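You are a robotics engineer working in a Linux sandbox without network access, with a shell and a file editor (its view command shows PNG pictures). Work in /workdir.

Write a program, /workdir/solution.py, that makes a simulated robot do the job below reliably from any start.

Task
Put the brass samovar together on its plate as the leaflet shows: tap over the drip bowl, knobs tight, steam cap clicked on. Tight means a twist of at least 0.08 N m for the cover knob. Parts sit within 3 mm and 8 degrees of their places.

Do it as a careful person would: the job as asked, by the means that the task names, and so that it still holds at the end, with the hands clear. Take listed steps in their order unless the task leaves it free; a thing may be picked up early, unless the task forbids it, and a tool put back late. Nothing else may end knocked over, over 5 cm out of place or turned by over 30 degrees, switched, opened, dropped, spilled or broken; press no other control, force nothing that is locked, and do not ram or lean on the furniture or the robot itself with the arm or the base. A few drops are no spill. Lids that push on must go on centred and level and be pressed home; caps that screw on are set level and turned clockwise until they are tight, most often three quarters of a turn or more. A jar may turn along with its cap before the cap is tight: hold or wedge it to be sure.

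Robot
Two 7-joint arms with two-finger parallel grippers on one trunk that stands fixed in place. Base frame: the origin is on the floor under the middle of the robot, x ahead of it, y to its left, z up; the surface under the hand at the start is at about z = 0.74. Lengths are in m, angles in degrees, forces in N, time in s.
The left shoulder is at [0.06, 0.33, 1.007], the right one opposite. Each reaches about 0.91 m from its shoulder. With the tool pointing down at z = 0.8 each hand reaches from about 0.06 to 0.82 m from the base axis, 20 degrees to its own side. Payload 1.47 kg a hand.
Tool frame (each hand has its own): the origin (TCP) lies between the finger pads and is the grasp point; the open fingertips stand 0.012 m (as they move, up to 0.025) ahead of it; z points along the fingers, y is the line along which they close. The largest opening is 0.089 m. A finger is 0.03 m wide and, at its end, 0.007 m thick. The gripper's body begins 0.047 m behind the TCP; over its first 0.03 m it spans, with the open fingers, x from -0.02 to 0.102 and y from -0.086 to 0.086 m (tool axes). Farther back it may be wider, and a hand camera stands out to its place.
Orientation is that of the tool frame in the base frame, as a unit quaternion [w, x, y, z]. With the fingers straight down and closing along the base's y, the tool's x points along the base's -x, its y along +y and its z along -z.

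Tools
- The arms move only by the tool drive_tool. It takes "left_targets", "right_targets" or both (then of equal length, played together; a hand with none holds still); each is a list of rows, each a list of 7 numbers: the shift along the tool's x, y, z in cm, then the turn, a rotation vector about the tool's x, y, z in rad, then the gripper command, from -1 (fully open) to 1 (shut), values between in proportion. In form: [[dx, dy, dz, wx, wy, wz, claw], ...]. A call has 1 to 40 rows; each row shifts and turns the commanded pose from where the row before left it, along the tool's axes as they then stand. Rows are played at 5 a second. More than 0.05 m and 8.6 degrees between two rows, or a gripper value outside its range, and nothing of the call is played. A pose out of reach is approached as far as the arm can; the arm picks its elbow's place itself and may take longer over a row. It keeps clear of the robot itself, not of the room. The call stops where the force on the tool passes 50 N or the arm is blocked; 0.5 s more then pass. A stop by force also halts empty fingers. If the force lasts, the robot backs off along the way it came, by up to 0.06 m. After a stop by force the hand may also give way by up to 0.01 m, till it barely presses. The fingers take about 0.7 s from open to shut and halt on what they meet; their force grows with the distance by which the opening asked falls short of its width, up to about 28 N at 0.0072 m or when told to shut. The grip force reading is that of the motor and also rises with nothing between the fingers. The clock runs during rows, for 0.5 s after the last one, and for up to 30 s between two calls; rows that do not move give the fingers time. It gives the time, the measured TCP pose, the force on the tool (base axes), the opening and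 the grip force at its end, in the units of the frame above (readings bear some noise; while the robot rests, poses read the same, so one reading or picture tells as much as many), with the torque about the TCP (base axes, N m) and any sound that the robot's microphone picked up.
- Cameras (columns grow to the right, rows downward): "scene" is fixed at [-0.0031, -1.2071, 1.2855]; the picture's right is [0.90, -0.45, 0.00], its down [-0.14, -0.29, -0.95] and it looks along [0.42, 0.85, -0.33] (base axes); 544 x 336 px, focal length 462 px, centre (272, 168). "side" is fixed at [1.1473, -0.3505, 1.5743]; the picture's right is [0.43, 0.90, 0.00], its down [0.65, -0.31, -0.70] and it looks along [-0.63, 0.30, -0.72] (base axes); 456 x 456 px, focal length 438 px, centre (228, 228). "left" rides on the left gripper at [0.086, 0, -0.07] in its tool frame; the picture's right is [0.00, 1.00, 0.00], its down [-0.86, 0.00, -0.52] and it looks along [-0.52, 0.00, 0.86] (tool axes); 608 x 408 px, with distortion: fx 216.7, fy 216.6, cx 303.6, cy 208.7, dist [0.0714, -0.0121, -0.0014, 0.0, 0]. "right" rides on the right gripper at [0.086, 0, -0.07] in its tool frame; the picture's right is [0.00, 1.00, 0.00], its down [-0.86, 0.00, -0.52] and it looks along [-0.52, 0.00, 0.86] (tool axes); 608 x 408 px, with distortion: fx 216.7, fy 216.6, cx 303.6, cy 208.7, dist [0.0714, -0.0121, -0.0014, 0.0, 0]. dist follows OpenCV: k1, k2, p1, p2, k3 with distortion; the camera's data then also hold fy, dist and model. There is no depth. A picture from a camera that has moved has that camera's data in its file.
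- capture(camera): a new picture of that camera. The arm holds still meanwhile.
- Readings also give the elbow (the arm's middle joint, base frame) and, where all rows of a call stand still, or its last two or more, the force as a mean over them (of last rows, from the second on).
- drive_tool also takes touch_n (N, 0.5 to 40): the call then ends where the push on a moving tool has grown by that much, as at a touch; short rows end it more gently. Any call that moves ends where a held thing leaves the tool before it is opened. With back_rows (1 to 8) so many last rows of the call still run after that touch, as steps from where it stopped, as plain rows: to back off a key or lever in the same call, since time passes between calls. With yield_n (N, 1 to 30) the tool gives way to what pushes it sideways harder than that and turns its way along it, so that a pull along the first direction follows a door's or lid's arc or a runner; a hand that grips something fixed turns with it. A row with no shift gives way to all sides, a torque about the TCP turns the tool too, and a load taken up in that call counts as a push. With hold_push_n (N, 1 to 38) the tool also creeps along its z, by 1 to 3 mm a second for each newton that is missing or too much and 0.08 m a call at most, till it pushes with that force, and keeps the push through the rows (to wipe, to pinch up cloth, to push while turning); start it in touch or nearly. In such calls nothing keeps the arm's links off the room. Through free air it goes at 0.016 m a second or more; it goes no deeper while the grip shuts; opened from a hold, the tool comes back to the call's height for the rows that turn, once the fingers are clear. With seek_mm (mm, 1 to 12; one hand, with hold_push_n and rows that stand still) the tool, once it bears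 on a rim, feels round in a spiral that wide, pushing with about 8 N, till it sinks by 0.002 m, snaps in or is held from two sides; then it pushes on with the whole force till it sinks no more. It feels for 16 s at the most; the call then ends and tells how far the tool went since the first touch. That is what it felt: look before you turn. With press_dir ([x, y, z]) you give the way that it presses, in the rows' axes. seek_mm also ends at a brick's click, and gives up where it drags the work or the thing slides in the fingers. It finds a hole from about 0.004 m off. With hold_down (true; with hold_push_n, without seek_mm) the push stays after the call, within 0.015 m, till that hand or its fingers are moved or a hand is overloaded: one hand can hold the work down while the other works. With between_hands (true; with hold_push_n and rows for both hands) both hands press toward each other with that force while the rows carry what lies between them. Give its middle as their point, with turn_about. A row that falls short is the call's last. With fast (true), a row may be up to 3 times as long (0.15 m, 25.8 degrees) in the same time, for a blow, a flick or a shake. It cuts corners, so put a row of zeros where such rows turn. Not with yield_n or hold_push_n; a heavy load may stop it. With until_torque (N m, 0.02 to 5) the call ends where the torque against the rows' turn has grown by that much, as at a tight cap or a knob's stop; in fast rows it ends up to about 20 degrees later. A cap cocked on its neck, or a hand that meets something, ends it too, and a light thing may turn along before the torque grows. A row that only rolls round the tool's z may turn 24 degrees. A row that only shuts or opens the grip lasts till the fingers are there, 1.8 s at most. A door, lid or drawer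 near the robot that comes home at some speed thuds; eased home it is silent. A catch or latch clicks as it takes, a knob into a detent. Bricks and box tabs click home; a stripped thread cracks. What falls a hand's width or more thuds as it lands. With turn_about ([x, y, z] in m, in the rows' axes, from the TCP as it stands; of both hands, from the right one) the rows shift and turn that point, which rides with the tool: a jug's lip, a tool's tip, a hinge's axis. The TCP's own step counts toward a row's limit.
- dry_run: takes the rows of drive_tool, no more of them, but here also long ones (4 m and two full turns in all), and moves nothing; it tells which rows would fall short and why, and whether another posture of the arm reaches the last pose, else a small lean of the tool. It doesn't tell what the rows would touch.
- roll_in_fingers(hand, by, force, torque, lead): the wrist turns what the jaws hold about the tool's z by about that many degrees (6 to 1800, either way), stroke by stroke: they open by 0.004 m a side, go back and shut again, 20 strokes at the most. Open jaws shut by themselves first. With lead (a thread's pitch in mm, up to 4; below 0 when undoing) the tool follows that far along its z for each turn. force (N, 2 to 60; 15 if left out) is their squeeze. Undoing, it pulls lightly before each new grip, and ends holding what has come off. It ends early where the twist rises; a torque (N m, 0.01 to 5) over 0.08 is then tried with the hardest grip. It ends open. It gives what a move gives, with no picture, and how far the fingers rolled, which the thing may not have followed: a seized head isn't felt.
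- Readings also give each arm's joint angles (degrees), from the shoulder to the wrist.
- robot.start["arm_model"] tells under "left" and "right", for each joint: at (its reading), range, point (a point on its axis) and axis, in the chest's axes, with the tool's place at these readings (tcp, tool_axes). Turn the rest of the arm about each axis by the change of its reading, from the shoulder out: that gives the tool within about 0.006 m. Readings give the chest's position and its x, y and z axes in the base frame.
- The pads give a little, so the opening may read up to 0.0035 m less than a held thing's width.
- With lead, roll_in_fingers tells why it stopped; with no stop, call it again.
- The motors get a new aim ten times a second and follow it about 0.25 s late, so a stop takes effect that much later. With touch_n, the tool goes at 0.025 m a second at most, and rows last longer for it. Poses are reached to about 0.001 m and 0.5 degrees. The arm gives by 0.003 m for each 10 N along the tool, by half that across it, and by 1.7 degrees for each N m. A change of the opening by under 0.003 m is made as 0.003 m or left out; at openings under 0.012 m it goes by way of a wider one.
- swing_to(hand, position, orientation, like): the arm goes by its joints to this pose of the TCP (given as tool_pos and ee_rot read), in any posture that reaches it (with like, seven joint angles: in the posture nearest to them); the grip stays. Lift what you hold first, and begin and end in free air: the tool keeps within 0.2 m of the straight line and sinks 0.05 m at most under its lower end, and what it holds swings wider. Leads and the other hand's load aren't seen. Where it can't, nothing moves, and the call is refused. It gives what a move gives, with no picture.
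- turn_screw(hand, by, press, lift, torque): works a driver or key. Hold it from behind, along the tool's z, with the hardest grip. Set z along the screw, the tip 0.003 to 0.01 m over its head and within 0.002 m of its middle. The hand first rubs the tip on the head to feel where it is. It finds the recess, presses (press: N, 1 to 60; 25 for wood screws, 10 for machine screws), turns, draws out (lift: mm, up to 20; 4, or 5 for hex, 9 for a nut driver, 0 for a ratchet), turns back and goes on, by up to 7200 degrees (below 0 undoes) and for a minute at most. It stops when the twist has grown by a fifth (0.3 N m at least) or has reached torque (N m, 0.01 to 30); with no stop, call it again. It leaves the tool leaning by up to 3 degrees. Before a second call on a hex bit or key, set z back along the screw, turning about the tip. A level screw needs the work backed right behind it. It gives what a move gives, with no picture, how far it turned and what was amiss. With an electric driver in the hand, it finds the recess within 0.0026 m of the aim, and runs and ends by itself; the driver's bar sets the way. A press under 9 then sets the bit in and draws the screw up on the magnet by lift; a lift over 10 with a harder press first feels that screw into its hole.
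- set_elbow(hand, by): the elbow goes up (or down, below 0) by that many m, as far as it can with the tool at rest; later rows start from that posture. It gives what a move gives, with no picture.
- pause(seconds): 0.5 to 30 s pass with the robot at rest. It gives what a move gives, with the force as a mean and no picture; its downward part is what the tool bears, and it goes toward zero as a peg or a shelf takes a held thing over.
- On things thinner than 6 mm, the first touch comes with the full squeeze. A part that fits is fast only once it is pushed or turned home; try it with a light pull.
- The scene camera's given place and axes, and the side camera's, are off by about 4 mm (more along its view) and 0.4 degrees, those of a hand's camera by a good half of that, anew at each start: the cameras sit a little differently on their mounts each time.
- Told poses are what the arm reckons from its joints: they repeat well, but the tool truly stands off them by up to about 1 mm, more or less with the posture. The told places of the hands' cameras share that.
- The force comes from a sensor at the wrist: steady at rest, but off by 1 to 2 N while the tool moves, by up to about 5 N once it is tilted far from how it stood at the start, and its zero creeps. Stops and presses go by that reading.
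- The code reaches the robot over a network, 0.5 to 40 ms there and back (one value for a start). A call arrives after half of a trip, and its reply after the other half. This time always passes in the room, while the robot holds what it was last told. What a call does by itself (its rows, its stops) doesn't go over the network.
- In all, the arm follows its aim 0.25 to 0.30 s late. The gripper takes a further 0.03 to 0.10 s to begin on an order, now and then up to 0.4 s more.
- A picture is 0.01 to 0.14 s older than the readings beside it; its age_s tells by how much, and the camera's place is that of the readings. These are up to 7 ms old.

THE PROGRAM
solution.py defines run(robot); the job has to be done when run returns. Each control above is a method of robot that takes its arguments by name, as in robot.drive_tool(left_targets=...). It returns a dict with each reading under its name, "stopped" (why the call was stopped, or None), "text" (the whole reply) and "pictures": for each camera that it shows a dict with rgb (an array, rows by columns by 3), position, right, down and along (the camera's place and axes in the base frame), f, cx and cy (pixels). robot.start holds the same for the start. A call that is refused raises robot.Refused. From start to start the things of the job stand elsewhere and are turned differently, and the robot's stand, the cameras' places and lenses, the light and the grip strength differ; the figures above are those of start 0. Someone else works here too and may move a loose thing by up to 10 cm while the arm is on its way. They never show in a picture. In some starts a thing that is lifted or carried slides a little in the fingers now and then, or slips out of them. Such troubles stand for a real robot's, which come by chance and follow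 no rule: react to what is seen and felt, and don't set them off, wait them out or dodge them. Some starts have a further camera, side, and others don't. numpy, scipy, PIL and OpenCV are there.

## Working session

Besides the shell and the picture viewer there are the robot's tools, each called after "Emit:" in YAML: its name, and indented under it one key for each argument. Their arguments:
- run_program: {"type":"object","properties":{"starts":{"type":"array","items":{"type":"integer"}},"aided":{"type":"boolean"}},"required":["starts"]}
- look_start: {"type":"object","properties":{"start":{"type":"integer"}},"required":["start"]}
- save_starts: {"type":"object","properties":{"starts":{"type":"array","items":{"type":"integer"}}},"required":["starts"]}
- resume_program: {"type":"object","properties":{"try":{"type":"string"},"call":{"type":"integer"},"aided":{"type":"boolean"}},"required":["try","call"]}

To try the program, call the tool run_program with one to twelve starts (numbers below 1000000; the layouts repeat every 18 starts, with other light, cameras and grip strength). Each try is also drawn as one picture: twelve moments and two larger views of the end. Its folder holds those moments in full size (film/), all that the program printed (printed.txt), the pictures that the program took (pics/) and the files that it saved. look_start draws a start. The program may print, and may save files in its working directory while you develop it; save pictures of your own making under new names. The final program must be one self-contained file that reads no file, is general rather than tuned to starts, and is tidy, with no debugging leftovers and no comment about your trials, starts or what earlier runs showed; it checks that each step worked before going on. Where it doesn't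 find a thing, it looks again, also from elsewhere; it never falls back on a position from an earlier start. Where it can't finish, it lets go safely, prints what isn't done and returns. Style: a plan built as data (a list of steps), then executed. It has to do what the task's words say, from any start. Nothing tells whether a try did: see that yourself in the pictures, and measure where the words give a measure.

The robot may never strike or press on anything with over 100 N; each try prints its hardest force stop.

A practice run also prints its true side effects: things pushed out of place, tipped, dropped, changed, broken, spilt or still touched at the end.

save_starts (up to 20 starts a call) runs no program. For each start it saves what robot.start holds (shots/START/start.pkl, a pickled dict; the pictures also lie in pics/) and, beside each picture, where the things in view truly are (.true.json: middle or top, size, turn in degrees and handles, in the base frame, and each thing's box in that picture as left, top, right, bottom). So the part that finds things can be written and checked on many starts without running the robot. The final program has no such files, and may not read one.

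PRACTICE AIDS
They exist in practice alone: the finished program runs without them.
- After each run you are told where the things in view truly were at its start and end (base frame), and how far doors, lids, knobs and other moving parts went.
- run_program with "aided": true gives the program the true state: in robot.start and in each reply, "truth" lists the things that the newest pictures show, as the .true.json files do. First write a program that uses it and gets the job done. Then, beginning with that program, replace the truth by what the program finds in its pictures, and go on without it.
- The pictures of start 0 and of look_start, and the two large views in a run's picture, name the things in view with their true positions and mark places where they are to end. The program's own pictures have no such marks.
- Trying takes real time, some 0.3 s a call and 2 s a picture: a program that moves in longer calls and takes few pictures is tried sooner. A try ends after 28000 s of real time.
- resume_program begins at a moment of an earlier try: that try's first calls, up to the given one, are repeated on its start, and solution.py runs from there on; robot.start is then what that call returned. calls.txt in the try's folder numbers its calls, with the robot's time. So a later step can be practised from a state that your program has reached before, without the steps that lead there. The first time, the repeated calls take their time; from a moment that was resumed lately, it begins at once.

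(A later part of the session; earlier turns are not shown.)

```bash
cd /workdir; cat src/f_finding.py src/i_survey.py
```

```text
# ---------------------------------------------------------------- fitting and finding things in pictures

def edge_spacing(thing, view):
    return max(2 * view.pixel_size(thing.middle), thing.kind.shape.radius / 45)


def seen_edges(thing, view, others, which=slice(None)):
    """The thing's edges that this view shows: points and directions in the base frame."""
    points, ways = thing.kind.shape.edges(apply(inverse(thing.at), view.eye[:3, 3]), edge_spacing(thing, view), which)
    points, ways = apply(thing.at, points), ways @ thing.at[:3, :3].T
    keep = np.linalg.norm(np.cross(ways, unit(points - view.eye[:3, 3])), axis=1) > 0.3
    keep[keep] = view.sees(points[keep], [t for t in others if t.name != thing.name])
    return points[keep], ways[keep]


def fit(beliefs, views, others=(), reaches=(6, 4, 3, 2), expected=None):
    """Move the things (the keys of beliefs) so that their edges meet those in the views.
    expected: the pose about which the first one's belief is spread, if not its present one."""
    things = list(beliefs)
    others = [*things, *[t for t in others if t not in beliefs]]
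    first_view, first_depth = 6 * len(things), 6 * len(things) + 3 * len(views)
    depths = [np.linalg.norm(t.middle - v.eye[:3, 3]) * 0.0002 / t.kind.shape.radius for t in things for v in views]
    prior = 3 * np.linalg.inv(block_diag(*beliefs.values(), np.eye(3 * len(views)) * 0.0006 ** 2, np.diag(depths) ** 2))
    drift = np.zeros(len(prior))
    if expected is not None:
        first = things[0]
        drift[:6] = *first.middle - apply(expected, first.kind.shape.middle), *rotation_vector(first.at @ inverse(expected))
    for reach in reaches:
        rows = []
        for (i, thing), (j, view) in product(enumerate(things), enumerate(views)):
            points, ways = seen_edges(thing, view, others)
            if len(points) < 4:
                continue
            ray, depth = unit(thing.middle - view.eye[:3, 3]), first_depth + i * len(views) + j
            own = slice(first_view + 3 * j, first_view + 3 * j + 3)
            pixels, normals, slopes = view.edge_frames(points + drift[own] + ray * drift[depth], ways)
            block = np.zeros((len(points), len(prior)))
            block[:, 6 * i:6 * i + 6] = np.c_[slopes, np.cross(points - thing.middle, slopes)]
            block[:, own], block[:, depth] = slopes, slopes @ ray
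            rows.append((block, *view.edge_peaks(pixels, normals, reach)))
        if not rows:
            return
        change = solve_edges(*map(np.concatenate, zip(*rows)), prior, drift, reach / 2)[0]
        drift += change
        for i, thing in enumerate(things):
            thing.at = shift(change[6 * i:6 * i + 3]) @ spin(change[6 * i + 3:6 * i + 6], thing.middle) @ thing.at


def evidence(thing, views, others=(), which=slice(None)):
    """How much of the thing's edges the views bear out, and how much of them they should show (in metres)."""
    back, borne, due = inverse(thing.at), 0, 0
    for view in views:
        points, ways = seen_edges(thing, view, others, which)
        weights = thing.kind.shape.boldness(apply(back, points), ways @ thing.at[:3, :3], apply(back, view.eye[:3, 3]))
        weights *= edge_spacing(thing, view)
        borne, due = borne + view.agreement(*view.normals(points, ways), 0) @ weights, due + weights.sum()
    return borne, due


def likeness(thing, views, others=()):
    """How well the views bear the thing out where it is taken to be: about 0.6 if it is there, 0.1 if not."""
    borne, due = evidence(thing, views, others)
    return borne / max(due, thing.kind.shape.radius * np.clip(4 * len(views), 4, 12))


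def borne_out(thing, views, others):
    """The share of the thing's edges that the views bear out, with the benefit of the doubt where they show little."""
    borne, due = evidence(thing, views, others)
    return (borne + 0.3 * thing.kind.shape.radius) / (due + 0.6 * thing.kind.shape.radius)


def spin_about_axis(thing, views, others, scope=180):
    """Turn a thing with a round body about its axis to where its other solids show best."""
    def gain(at):
        borne, due = evidence(Thing(thing.name, thing.kind, at), views, others, slice(thing.kind.body, None))
        return borne - 0.15 * due

    for angles in (range(-scope, scope + 1, 4), range(-2, 3)):
        thing.at = max((thing.at @ turn(Z, angle) for angle in angles), key=gain)


def track(thing, spread, views, others):
    """Find a thing again that may have moved by about this much; its likeness."""
    rng, expected = np.random.default_rng(2), thing.at
    draws = rng.normal(0, 1, (1500, 6)) * rng.uniform(0.2, 1.8, (1500, 1))
    moves = draws @ np.linalg.cholesky(spread).T
    poses = np.tile(np.eye(4), (len(moves), 1, 1))
    poses[:, :3, :3] = Rotation.from_rotvec(moves[:, 3:]).as_matrix()
    poses[:, :3, 3] = moves[:, :3] + thing.middle - poses[:, :3, :3] @ thing.middle
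    scores = np.zeros(len(moves))
    for view in views:
        points, ways = seen_edges(thing, view, others)
        some = slice(None, None, len(points) // 120 + 1)
        pixels = view.project(apply_each(poses, points[some]))
        scores += view.agreement(pixels, view.normals(points[some], ways[some])[1], 2).sum(1)
    found = distinct(list(zip(scores, poses @ expected)), thing.kind, 3, 0.004)
    trials = [Thing(thing.name, thing.kind, at) for at in (expected, *[at for _, at in found])]
    for trial in trials:
        fit({trial: spread}, views, others, (6, 4, 2), expected)
    thing.at = max(trials, key=lambda trial: likeness(trial, views, others) + 0.03 * (trial is trials[0])).at
    if thing.kind.body:
        spin_about_axis(thing, views, others, 12)
    return likeness(thing, views, others)


def best_views(views, point, count, others=()):
    """The nearest views that show this point."""
    showing = [v for v in views if v.sees(point + 0.008 * np.r_[np.eye(3), -np.eye(3)], others).mean() > 0.6]
    return sorted(showing, key=lambda v: v.pixel_size(point) * (2 - unit(point - v.eye[:3, 3]) @ v.eye[:3, 2]))[:count]


def scan(kind, views, spot, floors, reach, step=None, rests=None):
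    """Poses of a thing near a spot, on these floors and in each of its rests, by how well its outline shows."""
    rests, step = kind.rests if rests is None else rests, step or max(0.002, kind.shape.radius / 12)
    lifts = -apply_each(rests, kind.skin - kind.shape.middle)[..., 2].min(1)
    line = np.arange(-round(reach / step), round(reach / step) + 1) * step
    offsets = np.array([(x, y, z - floors[0]) for x in line for y in line for z in floors if np.hypot(x, y) < reach + step / 2])
    middles = np.c_[np.tile(spot[:2], (len(rests), 1)), floors[0] + lifts]
    total, count = np.zeros((len(rests), len(offsets))), np.full((len(rests), len(offsets)), 25.0)
    for view in views:
        centre = middles.mean(0)
        blur = int(np.clip(round(0.6 * step / view.pixel_size(centre)), 1, 4))
        moves = (view.project(centre + offsets) - view.project(centre)).astype(np.float32)
        numbers = np.argmax(np.einsum('nji,nj->ni', rests[:, :3, :3], view.eye[:3, 3] - middles) @ COMPASS.T, 1)
        for k, number in enumerate(numbers):
            points, ways = kind.outline(number)
            R = rests[k, :3, :3]
            pixels, normals = view.normals((points - kind.shape.middle) @ R.T + middles[k], ways @ R.T)
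            shown = view.shows(pixels)
            total[k] += view.agreement(pixels[shown].astype(np.float32) + moves[:, None], normals[shown], blur).sum(1)
            count[k] += shown.sum()
    scores = total / count
    best = scores.argmax(1)
    return sorted(((scores[k, b], shift(middles[k] + offsets[b]) @ rests[k] @ shift(-kind.shape.middle))
                   for k, b in enumerate(best)), key=lambda found: -found[0])


def coverage(thing, views, others=()):
    """How well the thing's silhouette coincides with what shows its colours nearby, from 0 to 1."""
    shape, back = thing.kind.shape, inverse(thing.at)
    grid = np.array([(a, b, 0) for a in range(-12, 13) for b in range(-12, 13) if a * a + b * b < 150]) * shape.radius / 8
    others = [t for t in others if t.kind.cue != 'wood']
    both, either, whole = 0, 0, [20]
    for view in views:
        eye = view.eye[:3, 3]
        points = apply(align(Z, thing.middle - eye), grid) + thing.middle
        points += unit(points - eye) * shape.radius
        inside, seen = shape.hides(apply(back, points), apply(back, eye)), view.sees(points, others)
        whole.append(inside.sum())
        points, inside = points[seen], inside[seen]
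        colours = {solid.colour for solid in shape.solids}
        tint = np.max([sample(view.tint(colour), view.project(points)) for colour in colours], 0) / 100
        both, either = both + tint[inside].sum(), either + inside.sum() + tint[~inside].sum()
    return both / max(either, max(whole) * np.clip(0.7 * len(views), 1, 2.5))


def cue_maps(kind, views, points, others):
    """At each of these places (..., 3), how much of the kind's cue the views agree to see, apart from known things."""
    total, weight = np.zeros(points.shape[:-1]), np.full(points.shape[:-1], 5.0)
    for view in views:
        cue, free = view.tint(kind.cue) / np.float32(100), view.free.copy()
        if kind.shape.radius < 0.055:
            cue = (0.4 + 0.6 * cue) * view.bustle / 100
        for thing in others:
            for solid in thing.kind.shape.solids[thing.kind.cue == 'wood':]:
                fill_hull(free, view.project(apply(thing.at, solid.corners)), 4)
        pixels = view.project(points)
        share = sample(free, pixels) * np.linalg.norm(points - view.eye[:3, 3], axis=-1) ** -3
        total, weight = total + share * np.sqrt(sample(cue, pixels) + 0.01), weight + share
    return (total / weight) ** 2


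def spots(kind, views, low, high, others, count):
    """The likeliest places for a thing of this kind between two corners."""
    step = max(0.002, kind.shape.radius / 10)
    own = np.concatenate([solid.corners for solid in kind.shape.solids if solid.colour == kind.cue])
    heights = {round(apply(rest, own)[:, 2].mean() - apply(rest, kind.skin)[:, 2].min(), 2) for rest in kind.rests}
    axes = np.arange(low[0], high[0], step), np.arange(low[1], high[1], step), np.array([*heights]) + (low[2] + high[2]) / 2
    points = np.stack(np.meshgrid(*axes, indexing='ij'), -1)
    seen, size = cue_maps(kind, views, points, others), np.ptp(own, axis=0)[:2].mean() / step / 3.5 * np.array([1, 1, 0])
    strength = (ndimage.gaussian_filter(seen, size) - 0.5 * ndimage.gaussian_filter(seen, 2.5 * size)).max(2)
    found, places = [], points[:, :, 0]
    while len(found) < count and strength.max() > 0.04:
        found.append(places[np.unravel_index(strength.argmax(), strength.shape)])
        strength[np.linalg.norm(places - found[-1], axis=2) < max(0.013, 0.8 * kind.shape.radius)] = 0
    return found


def squared_up(thing):
    """The thing's pose set exactly upright or on its side where it nearly is, and whether that was so."""
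    axis = thing.at[:3, 2]
    if axis[2] > 0.995:
        return align(axis, Z, thing.middle) @ thing.at, True
    if abs(axis[2]) < 0.1 and not thing.kind.turns:
        return align(axis, axis * (1, 1, 0), thing.middle) @ thing.at, True
    return thing.at, False


def refine(thing, views, room):
    """Fit a loose thing to the views, at first freely and then as it rests on what is below it."""
    others = room.known(thing)
    fit({thing: belief(0.01, 15)}, views, others)
    thing.at, square = squared_up(thing)
    drop = room.drop(thing)
    resting = abs(drop) < 0.005
    thing.at = shift(-Z * drop * resting) @ thing.at
    fit({thing: belief((0.003, 0.003, 0.0003 if resting else 0.003), (0.5, 0.5, 5) if square and resting else 4)},
        views, others, (3, 2, 2))


def merit(thing, views, room):
    """How sure it is that a loose thing lies just there: over 0.5 if so."""
    others = room.known(thing)
    misfit = max(abs(room.drop(thing)) - 0.003, 0)
    return 0.7 * likeness(thing, views, others) + 0.5 * coverage(thing, views, others) - min(30 * misfit, 0.3)


def distinct(found, kind, count, apart=None):
    """The best few of these pairs of score and pose that differ from each other."""
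    reach = kind.shape.radius
    marks = kind.shape.middle + reach * np.array([Z, -Z, X * (kind.turns == 1)])
    chosen = []
    for score, at in sorted(found, key=lambda pair: -pair[0]):
        if all(np.linalg.norm(apply(at - other, marks), axis=1).max() > (apart or 0.7 * reach) for _, other in chosen):
            chosen.append((score, at))
        if len(chosen) == count:
            break
    return chosen


def identify(thing, views, places, room, reach):
    """The merit of the best pose for a loose thing near one of these places, and that pose."""
    kind, others, found = thing.kind.core, room.known(thing), []
    for place in places:
        found += distinct(scan(kind, best_views(views, place, 4, others), place, room.floors(place, reach), reach), kind, 5)
    trials = [(score, Thing(thing.name, kind, at)) for score, at in distinct(found, kind, 14)]
    found = [(score + merit(trial, best_views(views, trial.middle, 3), room) / 2, trial.at) for score, trial in trials]
    trials = [Thing(thing.name, kind, at) for _, at in distinct(found, kind, 3 if kind.shape.radius > 0.033 else 5)]
    merits = []
    for trial in trials:
        refine(trial, best_views(views, trial.middle, 5, others), room)
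        merits.append(merit(trial, best_views(views, trial.middle, 5), room))
    best = Thing(thing.name, thing.kind, trials[np.argmax(merits)].at)
    if thing.kind.body:
        seeing = best_views(views, best.middle, 5, others)
        spin_about_axis(best, seeing[:3], others)
        refine(best, seeing, room)
    return max(merits), best.at


def search(thing, views, room, low, high):
    """The best pose for a loose thing between two corners, and its merit."""
    radius = thing.kind.core.shape.radius
    places = spots(thing.kind.core, views, low, high, room.known(thing), 5 if radius > 0.055 else 18)
    return identify(thing, views, places, room, max(0.012, 0.8 * radius)) if places else (0, None)


def search_fixture(thing, views, low, high, yaws, others=()):
    """Find a thing that stands upright at a known height between two corners; its likeness."""
    kind, found = thing.kind, []
    rests = np.array([turn(Z, yaw) for yaw in yaws])
    for x, y in product(*[np.arange(a + 0.025, b + 0.025, 0.05) for a, b in zip(low[:2], high[:2])]):
        found += scan(kind, views, np.array([x, y]), [low[2]], 0.036, 0.006, rests)[:1]
    trials = [Thing(thing.name, kind, at) for _, at in sorted(found, key=lambda pair: -pair[0])[:4]]
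    for trial in trials:
        fit({trial: belief((0.01, 0.01, 0.0003), (0.05, 0.05, 4))}, views, others, (8, 6, 4, 3, 2))
    thing.at = max(trials, key=lambda trial: likeness(trial, views, others)).at
    return likeness(thing, views, others)
# ---------------------------------------------------------------- knowing where things are

# The parts in the order in which they are looked for: the big ones first.
LOOSE = ('tank', 'pot', 'tube', 'cover', 'foot', 'bowl', 'crown', 'lid', 'handle', 'handle', 'lever', 'knob', 'knob', 'cap')

# Where the cameras go for the survey, from the board's middle: eye x, target x, y to the arm's side, height.
SURVEY = ((-0.13, -0.09, 0.37, 0.3), (-0.13, -0.09, 0.12, 0.3), (-0.02, 0.07, 0.12, 0.3), (0.04, 0.22, 0.12, 0.34),
          (0.04, 0.22, 0.37, 0.34), (-0.02, 0.07, 0.37, 0.3))


class Bench:
    """Both arms, the room, and the means to find things in it."""

    def __init__(self, robot):
        self.link, self.room = Link(robot), Room()
        self.arms = left, right = [Arm(self.link, self.room, side) for side in ('left', 'right')]
        left.other, right.other = right, left
        self.board, self.leaflet, self.plate = (Thing(name, KINDS[name]) for name in ('board', 'leaflet', 'plate'))
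        self.loose = [Thing(f'{name} {LOOSE[:k].count(name) + 1}', KINDS[name]) for k, name in enumerate(LOOSE)]
        self.room.things = [self.board, self.leaflet, self.plate, *self.loose]

    def point(self, arm, eye, target):
        """Bring the arm's camera to eye, looking at target; whether that could be done."""
        rolls = np.array([0, 10, -10, 25, -25, 50, -50])
        joints, which = arm.chain.solve(np.array([arm.aimed(eye, target, apply(turn(Z, roll), X)) for roll in rolls]), 10)
        return arm.reach_any(joints, abs(rolls[which]) / 10) is not None

    def park(self, arm):
        if arm.reach_any(arm.rest[None], np.zeros(1), 0.01) is None:
            raise Setback(f'no free way for the {arm.side} arm to its rest')

    def find_plate(self, views):
        plate = Thing('plate', self.plate.kind)
        if search_fixture(plate, views, (0.36, -0.22, self.room.table + 0.012), (0.8, 0.26), (-8, 0, 8), self.room.known(plate)) < 0.3:
            raise Setback('the plate was not found')
        self.plate.at = plate.at

    def set_up(self):
        """Raise the arms, calibrate their cameras, and find the plate, the board and the leaflet."""
        views = []
        for arm in self.arms[::-1]:
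            pictures = [self.link.robot.start['pictures'][arm.side]]
            if self.point(arm, (0.36, 0.3 * arm.outward, 1.2), (0.55, 0.2 * arm.outward, 0.75)):
                pictures.append(arm.picture())
            arm.camera.mount = calibrate_mount(pictures)
            views += [arm.view(picture) for picture in pictures[1:]]
        self.find_plate(views)
        self.board.at = self.plate.at @ shift(-0.05, 0, 0)
        fit({self.board: belief((0.005, 0.005, 0.0003), (0.02, 0.02, 1))}, views, (), (8, 5, 3, 2))
        middle = self.board.at[:3, 3]
        self.room.counter = middle[1] + 0.6
        for view in views:
            wood = apply(self.board.at, np.array(list(product(np.linspace(-0.16, 0.16, 12), np.linspace(-0.4, 0.4, 30), [0]))))
            view.camera.wood = np.median(sample(view.rgb, view.project(wood[view.sees(wood)])), 0)
        search_fixture(self.leaflet, views, middle + (0.24, -0.35, -0.012), middle + (0.42, -0.16, 0), range(-15, 16, 5))
        return views

    def sweep(self, raised=0):
        """Views of the whole work place; the arms end at rest."""
        views, middle = [], self.board.at[:3, 3]
        for arm in self.arms[::-1]:
            for eye, target, side, height in SURVEY:
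                y = side * arm.outward
                if self.point(arm, middle + (eye, y - raised * arm.outward, height + raised), middle + (target, y, 0)):
                    views.append(arm.view())
            self.park(arm)
        return views

    def bounds(self):
        return self.board.at[:3, 3] + (-0.26, -0.58, -0.012), self.board.at[:3, 3] + (0.42, 0.57, 0)

    def nearer_arm(self, place):
        return min(self.arms, key=lambda arm: np.linalg.norm(arm.shoulder - place))

    def look(self, arm, points, reach, elevations, unlike=(), through=()):
        """A view of these points by this arm's camera, else by the other one's, while the other arm rests."""
        for arm in (arm, arm.other):
            self.park(arm.other)
            view = arm.look_at(points, reach, elevations, [view.eye for view in unlike], through)
            if view is not None:
                return [view]
        return []

    def look_around(self, place):
        """Views of the surface round a place from three sides."""
        points, views = np.array([*place[:2], self.room.table + 0.02]) + 0.1 * COMPASS[::7] * (1, 1, 0), []
        for _ in range(3):
            views += self.look(self.nearer_arm(place), points, 0.28, (58, 45, 75), views)
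        return views

    def appraise(self, thing, views):
        """How sure these close views make it that a loose thing lies as it is taken to."""
        return max(merit(thing, views, self.room), likeness(thing, views, self.room.known()) - 0.05)

    def examine(self, thing, arm=None):
        """Look closely at a loose thing and fit it anew: whether it is there, and the views."""
        views, radius = [], thing.kind.core.shape.radius
        for needed in (0.65, 0.55, 0.45):
            views += self.look(arm or self.nearer_arm(thing.middle), thing.marks(), 0.13 + 1.2 * thing.kind.shape.radius,
                               (50, 35, 65, 80), views, [thing])
            if not views:
                break
            refine(thing, views, self.room)
            sure = self.appraise(thing, views)
            if sure < 0.65:
                rival = Thing(thing.name, thing.kind, identify(thing, views, [thing.middle], self.room, 0.012 + radius / 2)[1])
                thing.at = self.way_round(rival, thing.at) if self.appraise(rival, views) > sure else thing.at
                sure = self.appraise(thing, views)
            if sure > needed:
                return True, views
            if sure < needed - 0.4 + 0.1 * len(views) ** 2:
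                break
        return False, views

    def way_round(self, thing, before):
        """The thing's pose; the tube, whose ends look alike, keeps as its top the end that was or is up or outermost."""
        if thing.kind.name != 'tube':
            return thing.at
        top = 3 * Z + (unit(thing.middle - self.board.middle) if before is None else before[:3, 2])
        return thing.at if thing.at[:3, 2] @ top > 0 else thing.at @ turn(X, 180, thing.kind.shape.middle)

    def hunt(self, thing, views, low, high):
        """Examine the likeliest places for a lost thing; the close views that bear it out, or None."""
        views = list(views)
        for _ in range(3):
            sure, thing.at = search(thing, views, self.room, low, high)
            if sure < 0.25:
                break
            thing.at = self.way_round(thing, thing.last)
            there, close = self.examine(thing)
            if there:
                return close
            views += close
        thing.at = None
        return None

    def find(self, thing):
        """Look for a lost thing near where it was last, then everywhere; close views of it."""
        low, high = self.bounds()
        close = None
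        if thing.last is not None:
            place, reach = apply(thing.last, thing.kind.shape.middle), np.array([0.17, 0.17, 1])
            close = self.hunt(thing, self.look_around(place), np.maximum(low, place - reach), np.minimum(high, place + reach))
        for raised in (0, 0.07):
            close = close or self.hunt(thing, self.sweep(raised), low, high)
        if not close:
            self.room.missing.add(thing)
            raise Setback(f'the {thing.name} was not found')
        self.room.missing.discard(thing)
        return close

    def survey(self):
        """Find all the parts."""
        views = self.set_up() + self.sweep()
        for thing in self.loose:
            sure, thing.at = search(thing, views, self.room, *self.bounds())
            thing.at = self.way_round(thing, None) if sure > 0.55 else None
        for thing in self.loose:
            if thing.at is None:
                self.hunt(thing, views, *self.bounds())
```

```bash
cd /workdir; cat src/g_arm.py src/h_holds.py
```

```text
# ---------------------------------------------------------------- moving one arm

JOINT_EFFORT = np.array([2, 2, 2, 2, 2, 2, 1]) / 400


class Link:
    """The robot and its latest readings."""

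    def __init__(self, robot):
        self.robot = robot
        self.readings = robot.start
        self.sounds = []

    def call(self, control, **arguments):
        try:
            self.readings = getattr(self.robot, control)(**arguments)
        except self.robot.Refused as refusal:
            raise Refusal(f'{control} was refused: {refusal}') from None
        self.sounds.append(self.readings.get('heard') or '')
        return self.readings


class Arm:
    """One arm with its hand and camera, and the thing that it holds (load)."""

    def __init__(self, link, room, side):
        self.link, self.room, self.side = link, room, side
        start = link.readings
        self.chain = Chain(start['arm_model'][side], pose(np.transpose(start['chest axes']), start['chest position']))
        self.shoulder = self.chain.points[1]
        self.outward = np.sign(self.shoulder[1])
        self.other = None
        self.rng = np.random.default_rng(1)
        self.claw = -1.0
        self.load = self.in_hand = self.held_at = None
        self.camera = Camera(MOUNT)
        self.aim = self.tool
        self.rest = min(self.chain.solve((shift(0.28, 0.36 * self.outward, 1.14) @ turn(X, 180))[None], 8)[0], key=self.chain.strain)

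    def reading(self, name):
        return np.array(self.link.readings[f'{self.side}_{name}'], float)

    @property
    def tool(self):
        return pose(Rotation.from_quat(self.reading('ee_rot'), scalar_first=True).as_matrix(), self.reading('tool_pos'))

    @property
    def joints(self):
        return self.reading('joint angles')

    @property
    def gap(self):
        return round(float(self.reading('finger_gap')), 3)

    # ---- what it takes up room with

    def hand_and_load(self):
        hand = hand_balls(self.gap)
        if self.load is None:
            return hand
        skin = apply(self.in_hand, self.load.kind.skin)
        return np.r_[hand, np.c_[skin, np.zeros(len(skin))]]

    def body(self, joints=None):
        """All its balls in the base frame."""
        tools, limbs = self.chain.limbs((self.joints if joints is None else joints)[None])
        hand = self.hand_and_load()
        return np.r_[self.column(), np.c_[limbs[0], Chain.LIMB_RADII], np.c_[apply(tools[0], hand[:, :3]), hand[:, 3]]]

    def column(self):
        return np.array([(*self.shoulder - Z * drop, 0.08) for drop in (0.08, 0.16, 0.24)])

    def limb_clearance(self, joints, others, skip=()):
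        """How far the arm's links keep from the room, and they and the hand's bulk from the robot itself."""
        tools, limbs = self.chain.limbs(joints)
        hand = apply_each(tools, HAND_BULK[:, :3])
        own = np.linalg.norm(hand[:, :, None] - limbs[:, None, :10], axis=-1) - HAND_BULK[:, 3:] - Chain.LIMB_RADII[:10]
        middles, radii = np.concatenate([limbs, hand], 1), np.r_[Chain.LIMB_RADII, HAND_BULK[:, 3]]
        return np.minimum.reduce([self.room.clearance(limbs[:, 3:], radii[3:13], [self.load, *skip]), own.min((1, 2)),
                                  ball_clearance(middles[:, 9:], radii[9:], self.column()),
                                  ball_clearance(limbs, radii[:13], others)])

    def clearance(self, joints):
        """The least distance of the whole arm and its load from the room, itself and the other arm."""
        hand, others = self.hand_and_load(), self.other.body()
        middles = apply_each(self.chain.forward(joints)[0], hand[:, :3])
        return np.minimum.reduce([self.limb_clearance(joints, others), ball_clearance(middles, hand[:, 3], others),
                                  self.room.clearance(middles, hand[:, 3], [self.load], self.room.ceiling)])

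    # ---- long moves, by the joints

    def waypoints(self, ends, count):
        """Postures that a way between two postures may lead over: mostly higher and nearer to the shoulder."""
        tools = self.chain.forward(ends)[0]
        home, back = unit((self.shoulder - tools[:, :3, 3]) * (1, 1, 0)), -tools[:, :3, 2]
        raised, rng = [], self.rng
        for start, bend in ((Z, home), (back, Z), (unit(Y * self.outward + Z), home)):
            joints = ends
            for length in (0.04, 0.09, 0.15, 0.22, 0.3):
                targets = tools.copy()
                targets[:, :3, 3] += length * (start + 2 * length * bend)
                joints, good = self.chain.follow(joints, targets)
                raised += list(joints[good])
        raised += [end - np.eye(7)[1] * back for end in ends for back in (15, 35)]
        mixed = ends[0] + rng.uniform(0, 1, (count, 1)) * (ends[1] - ends[0])
        mixed += rng.uniform(0, 0.7, (count, 1)) * (Chain.EASY - mixed) * (0, 1, 1, 1, 1, 1, 0)
        mixed += rng.normal(0, 14, (count, 7)) - np.eye(7)[1] * rng.uniform(0, 40, (count, 1))
        found = np.clip(np.r_[raised, mixed], self.chain.low + 10, self.chain.high - 10)
        return found[self.clearance(found) > 0.025]

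    def stretch(self, a, b):
        """Postures on the straight way from a to b, close enough for nothing to slip between them."""
        return np.linspace(a, b, int(abs(b - a) @ (0.7, 0.7, 0.5, 0.5, 0.3, 0.3, 0.15) / 1.1) + 3)

    def route(self, goal, counts):
        """The corners of a free way to the goal posture, or None."""
        nodes = np.array([self.joints, goal])
        wanted = self.clearance(nodes)
        wanted = np.minimum(wanted - 0.3 * abs(wanted), 0.022)
        tilts = self.load_tilts(nodes)
        free = {}

        def passable(i, j):
            if (i, j) not in free:
                way = self.stretch(nodes[i], nodes[j])
                tips = self.chain.forward(way)[0]
                need = np.minimum(0.022, (wanted + 0.1 * distance(tips[:, None], ends)).min(1))
                free[i, j] = self.load_tilts(way).max() < tilts.max() + 25 and all(
                    np.all(self.clearance(way[part]) > need[part] - 1e-3) for part in (slice(1, None, 4), slice(None)))
            return free[i, j]

        ends = self.chain.forward(nodes)[0]
        for count in counts:
            if count:
                nodes = np.r_[nodes, self.waypoints(nodes[:2], count)]
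            costs = cdist(nodes, nodes, 'euclidean', w=(2, 2, 1, 1, 0.5, 0.5, 0.25)) + 40
            for _ in range(2 * count + 1):
                for (i, j), good in free.items():
                    costs[i, j] *= good
                before = dijkstra(costs, indices=0, return_predecessors=True)[1]
                if before[1] < 0:
                    break
                way = [1]
                while way[0]:
                    way.insert(0, before[way[0]])
                if all(passable(i, j) for i, j in zip(way, way[1:])):
                    return nodes[way[1:]]
        return None

    def load_tilts(self, joints):
        if self.load is None:
            return np.zeros(len(joints))
        return np.degrees(np.arccos(np.clip((self.chain.forward(joints)[0] @ self.in_hand)[:, 2, 2], -1, 1)))

    def swing(self, goal, splits=3):
        """Go straight in joint space, in legs that bend and sag little and that the robot accepts."""
        if abs(goal - self.joints).max() < 1:
            return
        way = np.linspace(self.joints, goal, 21)
        tools = self.chain.forward(way)[0]
        places = tools[:, :3, 3]
        bend = np.linalg.norm(places - np.linspace(places[0], places[-1], 21), axis=1).max()
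        reply = None
        if not splits or bend < 0.15 and places[:, 2].min() > places[[0, -1], 2].min() - 0.035:
            orientation = Rotation.from_matrix(tools[-1, :3, :3]).as_quat(scalar_first=True)
            with suppress(Refusal):
                reply = self.link.call('swing_to', hand=self.side, position=places[-1].tolist(),
                                       orientation=orientation.tolist(), like=goal.tolist())
        if reply is None:
            if not splits:
                raise Refusal(f'the {self.side} arm would not swing that way')
            self.swing(way[10], splits - 1)
            self.swing(goal, splits - 1)
            return
        self.aim = self.tool if reply['stopped'] else tools[-1]
        self.carry()
        if reply['stopped']:
            raise Setback(f"the {self.side} arm was stopped: {reply['stopped']}")

    def reach_any(self, joints, costs, margin=0.025):
        """Travel to the cheapest of these postures that keeps clear and has a free way to it; its number, or None."""
        order = np.argsort(costs + self.chain.strain(joints) + self.effort(joints))
        failed = []
        for batch in np.array_split(order, len(order) // 60 + 1):
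            for number in batch[self.clearance(joints[batch]) > margin] if len(batch) else ():
                if any(abs(joints[number] - other).max() < 25 for other in failed):
                    continue
                corners = self.route(joints[number], (0, 12, 40) if len(joints) > 5 else (0, 12, 30, 60, 90))
                if corners is not None:
                    with suppress(Refusal):
                        for corner in corners:
                            self.swing(corner)
                        return number
                failed.append(joints[number])
                if len(failed) == 6:
                    return None
        return None

    def effort(self, joints):
        return abs(joints - self.joints) @ JOINT_EFFORT

    # ---- short moves, along straight lines

    def drive(self, poses, **options):
        """Lead the tool through these poses; why it was stopped, if it was."""
        for first in range(0, len(poses), 40):
            way = np.r_[[self.aim], poses[first:first + 40]]
            steps = inverse(way[:-1]) @ way[1:]
            rows = np.c_[100 * steps[:, :3, 3], rotation_vector(steps), np.full(len(steps), self.claw)].tolist()
            stopped = self.link.call('drive_tool', **{f'{self.side}_targets': rows}, **options)['stopped']
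            self.aim = self.tool if stopped else way[-1]
            self.carry()
            if stopped:
                return stopped
        return None

    def line(self, start, end, step):
        return between(start, end, int(max(distance(start, end) / step, angle_between(start, end) / 6)) + 1)

    def glide(self, target, step=0.015, **options):
        return self.drive(self.line(self.aim, target, step), **options)

    def move(self, target, step=0.015):
        """Glide to a target through what should be free air."""
        if self.glide(target, step) or distance(self.tool, target) > 0.004:
            self.aim = self.tool
            raise Setback(f'the {self.side} hand did not get where it was sent')

    def postures(self, tools):
        """The postures in which the arm would pass through these tool poses, as far as it can."""
        joints, found = self.joints[None], []
        for tool in tools:
            joints, good = self.chain.follow(joints, tool[None])
            if not good[0]:
                break
            found.append(joints[0])
        return np.reshape(found, (-1, 7))

    def set_gap(self, gap):
        """Drive the fingers to this opening; 0 grips."""
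        self.claw = float(np.clip(1 - 2 * gap / OPEN, -1, 1))
        self.drive(self.aim[None])

    def grip(self, width):
        """Shut the fingers on something this wide."""
        before = self.gap
        self.set_gap(0)
        if abs(self.gap + 0.0005 - width) > min(0.004, width * 0.7):
            self.set_gap(before)
            raise Setback(f'the {self.side} fingers did not meet what they were to hold')

    def carry(self):
        """Keep track of the load, and of its loss."""
        thing = self.load
        if thing is not None:
            thing.at = self.tool @ self.in_hand
            if self.gap < max(self.held_at - 0.012, self.held_at / 3):
                self.load = None
                thing.lose()
                raise Setback(f'the {thing.name} slipped out of the fingers')

    # ---- its camera

    def picture(self):
        return self.link.robot.capture(camera=self.side)['pictures'][self.side]

    def fingers(self):
        pad = shift(0, self.gap / 2, fingertip(self.gap))
        return [Thing('finger', KINDS['pad'], self.tool @ turn(Z, angle) @ pad) for angle in (0, 180)]

    def bulk(self):
        """Its balls without those of the fingers and the load."""
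        body = self.body()
        return body[body[:, 3] > 0.005]

    def view(self, picture=None):
        view = View(picture or self.picture(), self.camera, self.tool)
        mask_hand(view, self.gap)
        view.fingers, view.balls = self.other.fingers(), self.other.bulk()
        return view

    def aimed(self, eye, target, up):
        """The tool pose that puts the camera at eye, with target a little above the picture's middle."""
        along = unit(np.subtract(target, eye))
        return frame(-np.asarray(up), along, eye) @ turn(X, -15) @ inverse(self.camera.mount)

    def look_at(self, points, reach, elevations, unlike=(), through=()):
        """A view of these points from about this far, from another side than the eyes in unlike; None if there is none."""
        middle = points.mean(0)
        things = [t for t in self.room.known() if t not in through] + self.other.fingers()
        bulk, targets, costs = self.other.bulk(), [], []
        for elevation, azimuth in product(elevations, range(0, 360, 20)):
            way = apply(turn(Z, azimuth) @ turn(Y, -elevation), X)
            shown = in_sight(middle + reach * way, points, things, bulk).mean()
            alike = max([abs(way @ unit(eye[:3, 3] - middle)) for eye in unlike], default=0)
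            if shown > 0.25 and alike < 0.88:
                for roll, farther in product(range(0, 360, 60), (1, 1.35, 1.8)):
                    targets.append(self.aimed(middle + farther * reach * way, middle, apply(turn(way, roll), Z)))
                    costs.append(10 * (1 - shown) + 6 * alike ** 2 + 4 * (farther - 1) + abs(elevation - elevations[0]) / 25)
        best = np.argsort(costs)[:700]
        if not len(best):
            return None
        joints, which = self.chain.solve(np.array(targets)[best], 2)
        return self.view() if self.reach_any(joints, np.array(costs)[best][which]) is not None else None
# ---------------------------------------------------------------- ways to take hold of a part

@dataclass(eq=False)
class Hold:
    """The pads on two sides of a centre in the part, closing along across (millimetres and degrees).
    depths: from the fingertips back to the centre; offsets: from the pads' middle line to the centre;
    leans: of the tool about across, 0 being from above; azimuths: turns of all this about the part's z."""
    centre: tuple
    width: float
    depths: tuple
    leans: range = range(-90, 91, 15)
    offsets: tuple = (0,)
    azimuths: range = (0,)
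    across: tuple = (0, 1, 0)
    play: float = 5
    cost: float = 0

    @property
    def gap(self):
        return min((self.width + 2 * self.play) * MM, OPEN)

    @cache
    def grips(self, kind):
        """The tool poses (part frame) that leave the part room between the open fingers, and their costs."""
        tools, costs = [], []
        sides = (1, -1) if kind.turns == 1 else (1,)
        for azimuth, lean, side, depth, offset in product(self.azimuths, self.leans, sides, self.depths, self.offsets):
            pads = frame(side * np.array(self.across), apply(turn(self.across, lean), -Z), np.array(self.centre) * MM)
            tools.append(turn(Z, azimuth) @ pads @ shift(-offset * MM, 0, depth * MM - fingertip(self.width * MM)))
            costs.append(self.cost + (lean / 45) ** 2 + abs(depth - self.depths[0]) / 6 + (offset / 10) ** 2)
        tools, hand = np.array(tools), hand_balls(round(self.gap, 3))
        clear = (kind.shape.distance(apply_each(tools, hand[:, :3])) - hand[:, 3]).min(1) > 0.0008
        return tools[clear], np.array(costs)[clear]


HALF_ROUND, ROUND = range(0, 180, 15), range(0, 360, 15)
HOLDS = {
    'foot': [Hold((0, 0, 49), 54, (12,), play=7)],
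    'bowl': [Hold((0, 0, 27), 72, (10, 6), play=7)],
    'tank': [Hold((0, 57.4, 125), 5, (28, 17), range(-10, 11, 10), azimuths=ROUND, play=7),
             Hold((0, 57.4, 115), 5, (14,), (-45, -35, -25, 25, 35, 45), azimuths=ROUND, play=7, cost=4)],
    'handle': [Hold((20.7, 0, 26.6), 50, (7, 4.5, 2.5), range(-180, 180, 5), (0, -6, 6, -11, 11), play=4)],
    'lever': [Hold((0, 0, 39), 5.4, (3, 0, -2), offsets=(0, -8, 8), across=(1, 0, 0), play=3.5),
              Hold((0, 0, 33), 29.8, (5, 3), offsets=(0, -8, 8), play=4, cost=5)],
    'tube': [Hold((0, 0, height), 40, (12,), cost=cost) for height, cost in ((118, 0), (130, 1), (85, 2))],
    'cover': [Hold((0, 0, 18), 49.4, (5.5, 3, 0), range(-30, 31, 10), (0, -8, 8), HALF_ROUND)],
    'cap': [Hold((0, 0, 10), 17, (6, 3), offsets=(0, -5, 5, -9, 9), play=4)],
    'knob': [Hold((0, 0, 21), 21, (8, 5, 2), offsets=(0, -5, 5, -9, 9), play=4)],
    'crown': [Hold((0, 0, 29.5), 60, (9, 5), play=6)],
    'pot': [Hold((0, 0, 63.5), 51.2, (4, 1), range(-30, 31, 10), (0, -8, 8), HALF_ROUND),
            Hold((0, 0, 34), 82.6, (8,), range(-75, 76, 15), azimuths=(-30, -15, 0, 15, 30), across=(1, 0, 0), cost=2)],
    'lid': [Hold((0, 0, 25), 14.6, (7, 4), offsets=(0, -7, 7)), Hold((0, 0, 8.5), 48, (5, 2), cost=2)]}

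# The leans about its y in which a part is set down to be taken anew, where that is not just upright.
LAYS = {'foot': (0, 113), 'handle': (43,), 'lever': (85,), 'tube': (0, 90), 'cap': (0, 90), 'knob': (0, 90)}

BACK = 0.05


@dataclass
class Stations:
    """Places where one arm can take or leave a part: for each the grip's number, the part's pose, the postures
    there, drawn back from the part and lifted with it, and a cost."""
    grip: np.ndarray
    at: np.ndarray
    joints: np.ndarray
    back: np.ndarray
    lifted: np.ndarray
    cost: np.ndarray


def roomy_grips(room, thing, at, grips, hold, lift):
    """The grips that leave room to come in open, to close and to lift: numbers, part poses, clearances."""
    if not thing.kind.turns and 1 < tilt_of(at) < 179:
        at = frame(np.cross(Z, at[:3, 2]), at[:3, 2], at[:3, 3])
    ats = at @ thing.kind.symmetries
    numbers, ats = np.repeat(np.arange(len(grips)), len(ats)), np.tile(ats, (len(grips), 1, 1))
    hand = hand_balls(round(hold.gap, 3))
    above = ((ats @ grips[numbers])[:, 2] @ np.c_[hand[:, :3], np.ones(len(hand))].T - hand[:, 3]).min(1, initial=9) > room.table
    numbers, ats, least = numbers[above], ats[above], np.full(above.sum(), 0.005)
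    closed = [(hold.width * MM, 0, height) for height in np.linspace(0, lift, 4)]
    for gap, back, height in closed + [(hold.gap, back, 0) for back in (0, 0.012, 0.03, BACK)]:
        tools = shift(Z * height) @ ats @ grips[numbers] @ shift(0, 0, -back)
        least = np.minimum(least, room.hand_room(tools, gap, [thing]))
        numbers, ats, least = (values[least > 0.0009] for values in (numbers, ats, least))
    return numbers, ats, least


def stations(arm, thing, grips, roomy, lift):
    """Those of the roomy grips at which this arm keeps clear and moves well, while the other one rests."""
    numbers, ats, least = roomy
    tools = ats @ grips[numbers]
    near = np.flatnonzero(np.linalg.norm(tools[:, :3, 3] - 0.2 * tools[:, :3, 2] - arm.shoulder, axis=1) < 0.8)
    if not len(near):
        return Stations(near, np.zeros((0, 4, 4)), *np.zeros((3, 0, 7)), near)
    joints, which = arm.chain.solve(tools[near], 3)
    which = near[which]
    back, good = arm.chain.follow(joints, tools[which] @ shift(0, 0, -BACK))
    lifted, liftable = arm.chain.follow(joints, shift(Z * lift) @ tools[which])
    good &= liftable & (np.maximum(abs(back - joints), abs(lifted - joints)).max(1, initial=0) < 35)
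    resting = arm.other.body(arm.other.rest)
    for postures in (joints, back):
        good[good] = arm.limb_clearance(postures[good], resting, [thing]) > 0.015
    which = which[good]
    return Stations(numbers[which], ats[which], joints[good], back[good], lifted[good],
                    arm.chain.strain(joints[good]) + 0.003 / least[which])


@dataclass
class Transfer:
    """How one arm takes a part so that it can leave it as wanted."""
    cost: float
    arm: Arm
    hold: Hold
    grip: np.ndarray
    at: np.ndarray
    back: np.ndarray
    rise: float


def transfers(arms, thing, rise, goal, lift):
    """Ways to take a thing, raise it by rise, and lower it by lift to the goal pose; the cheapest first."""
    found = []
    for hold in HOLDS[thing.kind.name]:
        if found and hold.cost > 3:
            continue
        grips, costs = hold.grips(thing.kind)
        taking = roomy_grips(arms[0].room, thing, thing.at, grips, hold, rise)
        usable = np.unique(taking[0])
        numbers, ats, least = roomy_grips(arms[0].room, thing, goal, grips[usable], hold, lift)
        leaving = usable[numbers], ats, least
        for arm in arms:
            takes = stations(arm, thing, grips, [values[np.isin(taking[0], leaving[0])] for values in taking], rise)
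            leaves = stations(arm, thing, grips, [values[np.isin(leaving[0], takes.grip)] for values in leaving], lift)
            for number in np.unique(leaves.grip):
                i, j = np.flatnonzero(takes.grip == number), np.flatnonzero(leaves.grip == number)
                onward = cdist(takes.lifted[i], leaves.lifted[j], 'cityblock', w=JOINT_EFFORT) + leaves.cost[j]
                total = costs[number] + takes.cost[i] + onward.min(1) + arm.effort(takes.back[i]) / 2
                found += [Transfer(total[k], arm, hold, grips[number], takes.at[i[k]], takes.back[i[k]], rise)
                          for k in np.argsort(total)[:3]]
    return sorted(found, key=lambda transfer: transfer.cost)


# ---- pressing the cap, and turning a knob while the other hand steadies the cover

PRESS = Hold((0, 0, 21), 0, (-1.5,), (0, -10, 10), play=0)
TWIST = Hold((0, 0, 23), 21, (5,), (0, -15, 15, -30, 30, -45, 45, -60, 60), play=2)
STEADY = {name: Hold((0, 0, height), width, (5,), (-90, -75, -60, 60, 75, 90), (0, -5, 5, -9, 9), play=4)
          for name, height, width in (('knob', 21, 21), ('cap', 11, 17))}
NOTCH = 15


def holds_in_place(arm, thing, hold):
    """The ways for an arm to take hold of a thing that stays where it is, and the postures at the thing."""
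    grips, costs = hold.grips(thing.kind)
    found = stations(arm, thing, grips, roomy_grips(arm.room, thing, thing.at, grips, hold, 0), 0)
    costs = costs[found.grip] + found.cost
    order = np.argsort(costs)
    return [Transfer(costs[k], arm, hold, grips[found.grip[k]], found.at[k], found.back[k], 0) for k in order], found.joints[order]


def longest_stroke(arm, knob):
    """The best clockwise swing of this hand round an upright knob: its first hold, and its postures a NOTCH apart."""
    ways, joints = holds_in_place(arm, knob, TWIST)
    if not ways:
        return None, joints
    tools, resting = np.array([way.at @ way.grip for way in ways]), arm.other.body(arm.other.rest)
    trails, lengths, live = [joints], np.zeros(len(ways)), np.arange(len(ways))
    for count in range(1, 22):
        turned = turn(Z, -NOTCH * count, knob.middle) @ tools[live]
        joints, good = arm.chain.follow(trails[-1][live], turned)
        good &= (arm.room.hand_room(turned, TWIST.gap, [knob]) > 0.0005) & (abs(joints - trails[-1][live]).max(1, initial=0) < 30)
        good[good] = arm.limb_clearance(joints[good], resting, [knob]) > 0.012
        trails.append(trails[-1].copy())
        trails[-1][live], live = joints, live[good]
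        lengths[live] += 1
    best = np.argmin([way.cost + 150 / (length + 0.1) for way, length in zip(ways, lengths)])
    return ways[best], np.array(trails)[:int(lengths[best]) + 1, best]


def twists(arm, knob, anchors):
    """Ways for this arm to turn a knob in strokes while the other one holds one of the anchors:
    the cost, this arm's hold, the stroke's angle, the anchor, and the other arm's hold."""
    def sparse(body):
        return body[(body[:, 3] > 0.005) | (np.arange(len(body)) % 5 == 0)]

    first, postures = longest_stroke(arm, knob)
    if len(postures) < 5:
        return []
    sweep, found = np.array([sparse(arm.body(joints)) for joints in postures]), []
    for anchor in anchors:
        ways, joints = holds_in_place(arm.other, anchor, STEADY[anchor.kind.name])
        for way, posture in list(zip(ways, joints))[:300]:
            others = np.r_[sparse(arm.other.body(posture)), sparse(arm.other.body(way.back))]
            blocked = np.flatnonzero(np.r_[True, ball_clearance(sweep[..., :3], sweep[0, :, 3], others) < 0.018, True])
            start, length = blocked[np.diff(blocked).argmax()], np.diff(blocked).max() - 2
            if length > 3:
                found.append((first.cost + way.cost + 150 / length, start, length, anchor, way))
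    chosen = []
    for cost, start, length, anchor, way in sorted(found, key=lambda entry: entry[0])[:40]:
        at = turn(Z, -NOTCH * start, knob.middle) @ first.at
        back = arm.chain.follow(postures[start][None], (at @ first.grip @ shift(0, 0, -BACK))[None])[0][0]
        chosen.append((cost, Transfer(cost, arm, TWIST, first.grip, at, back, 0), NOTCH * length, anchor, way))
    return chosen
```

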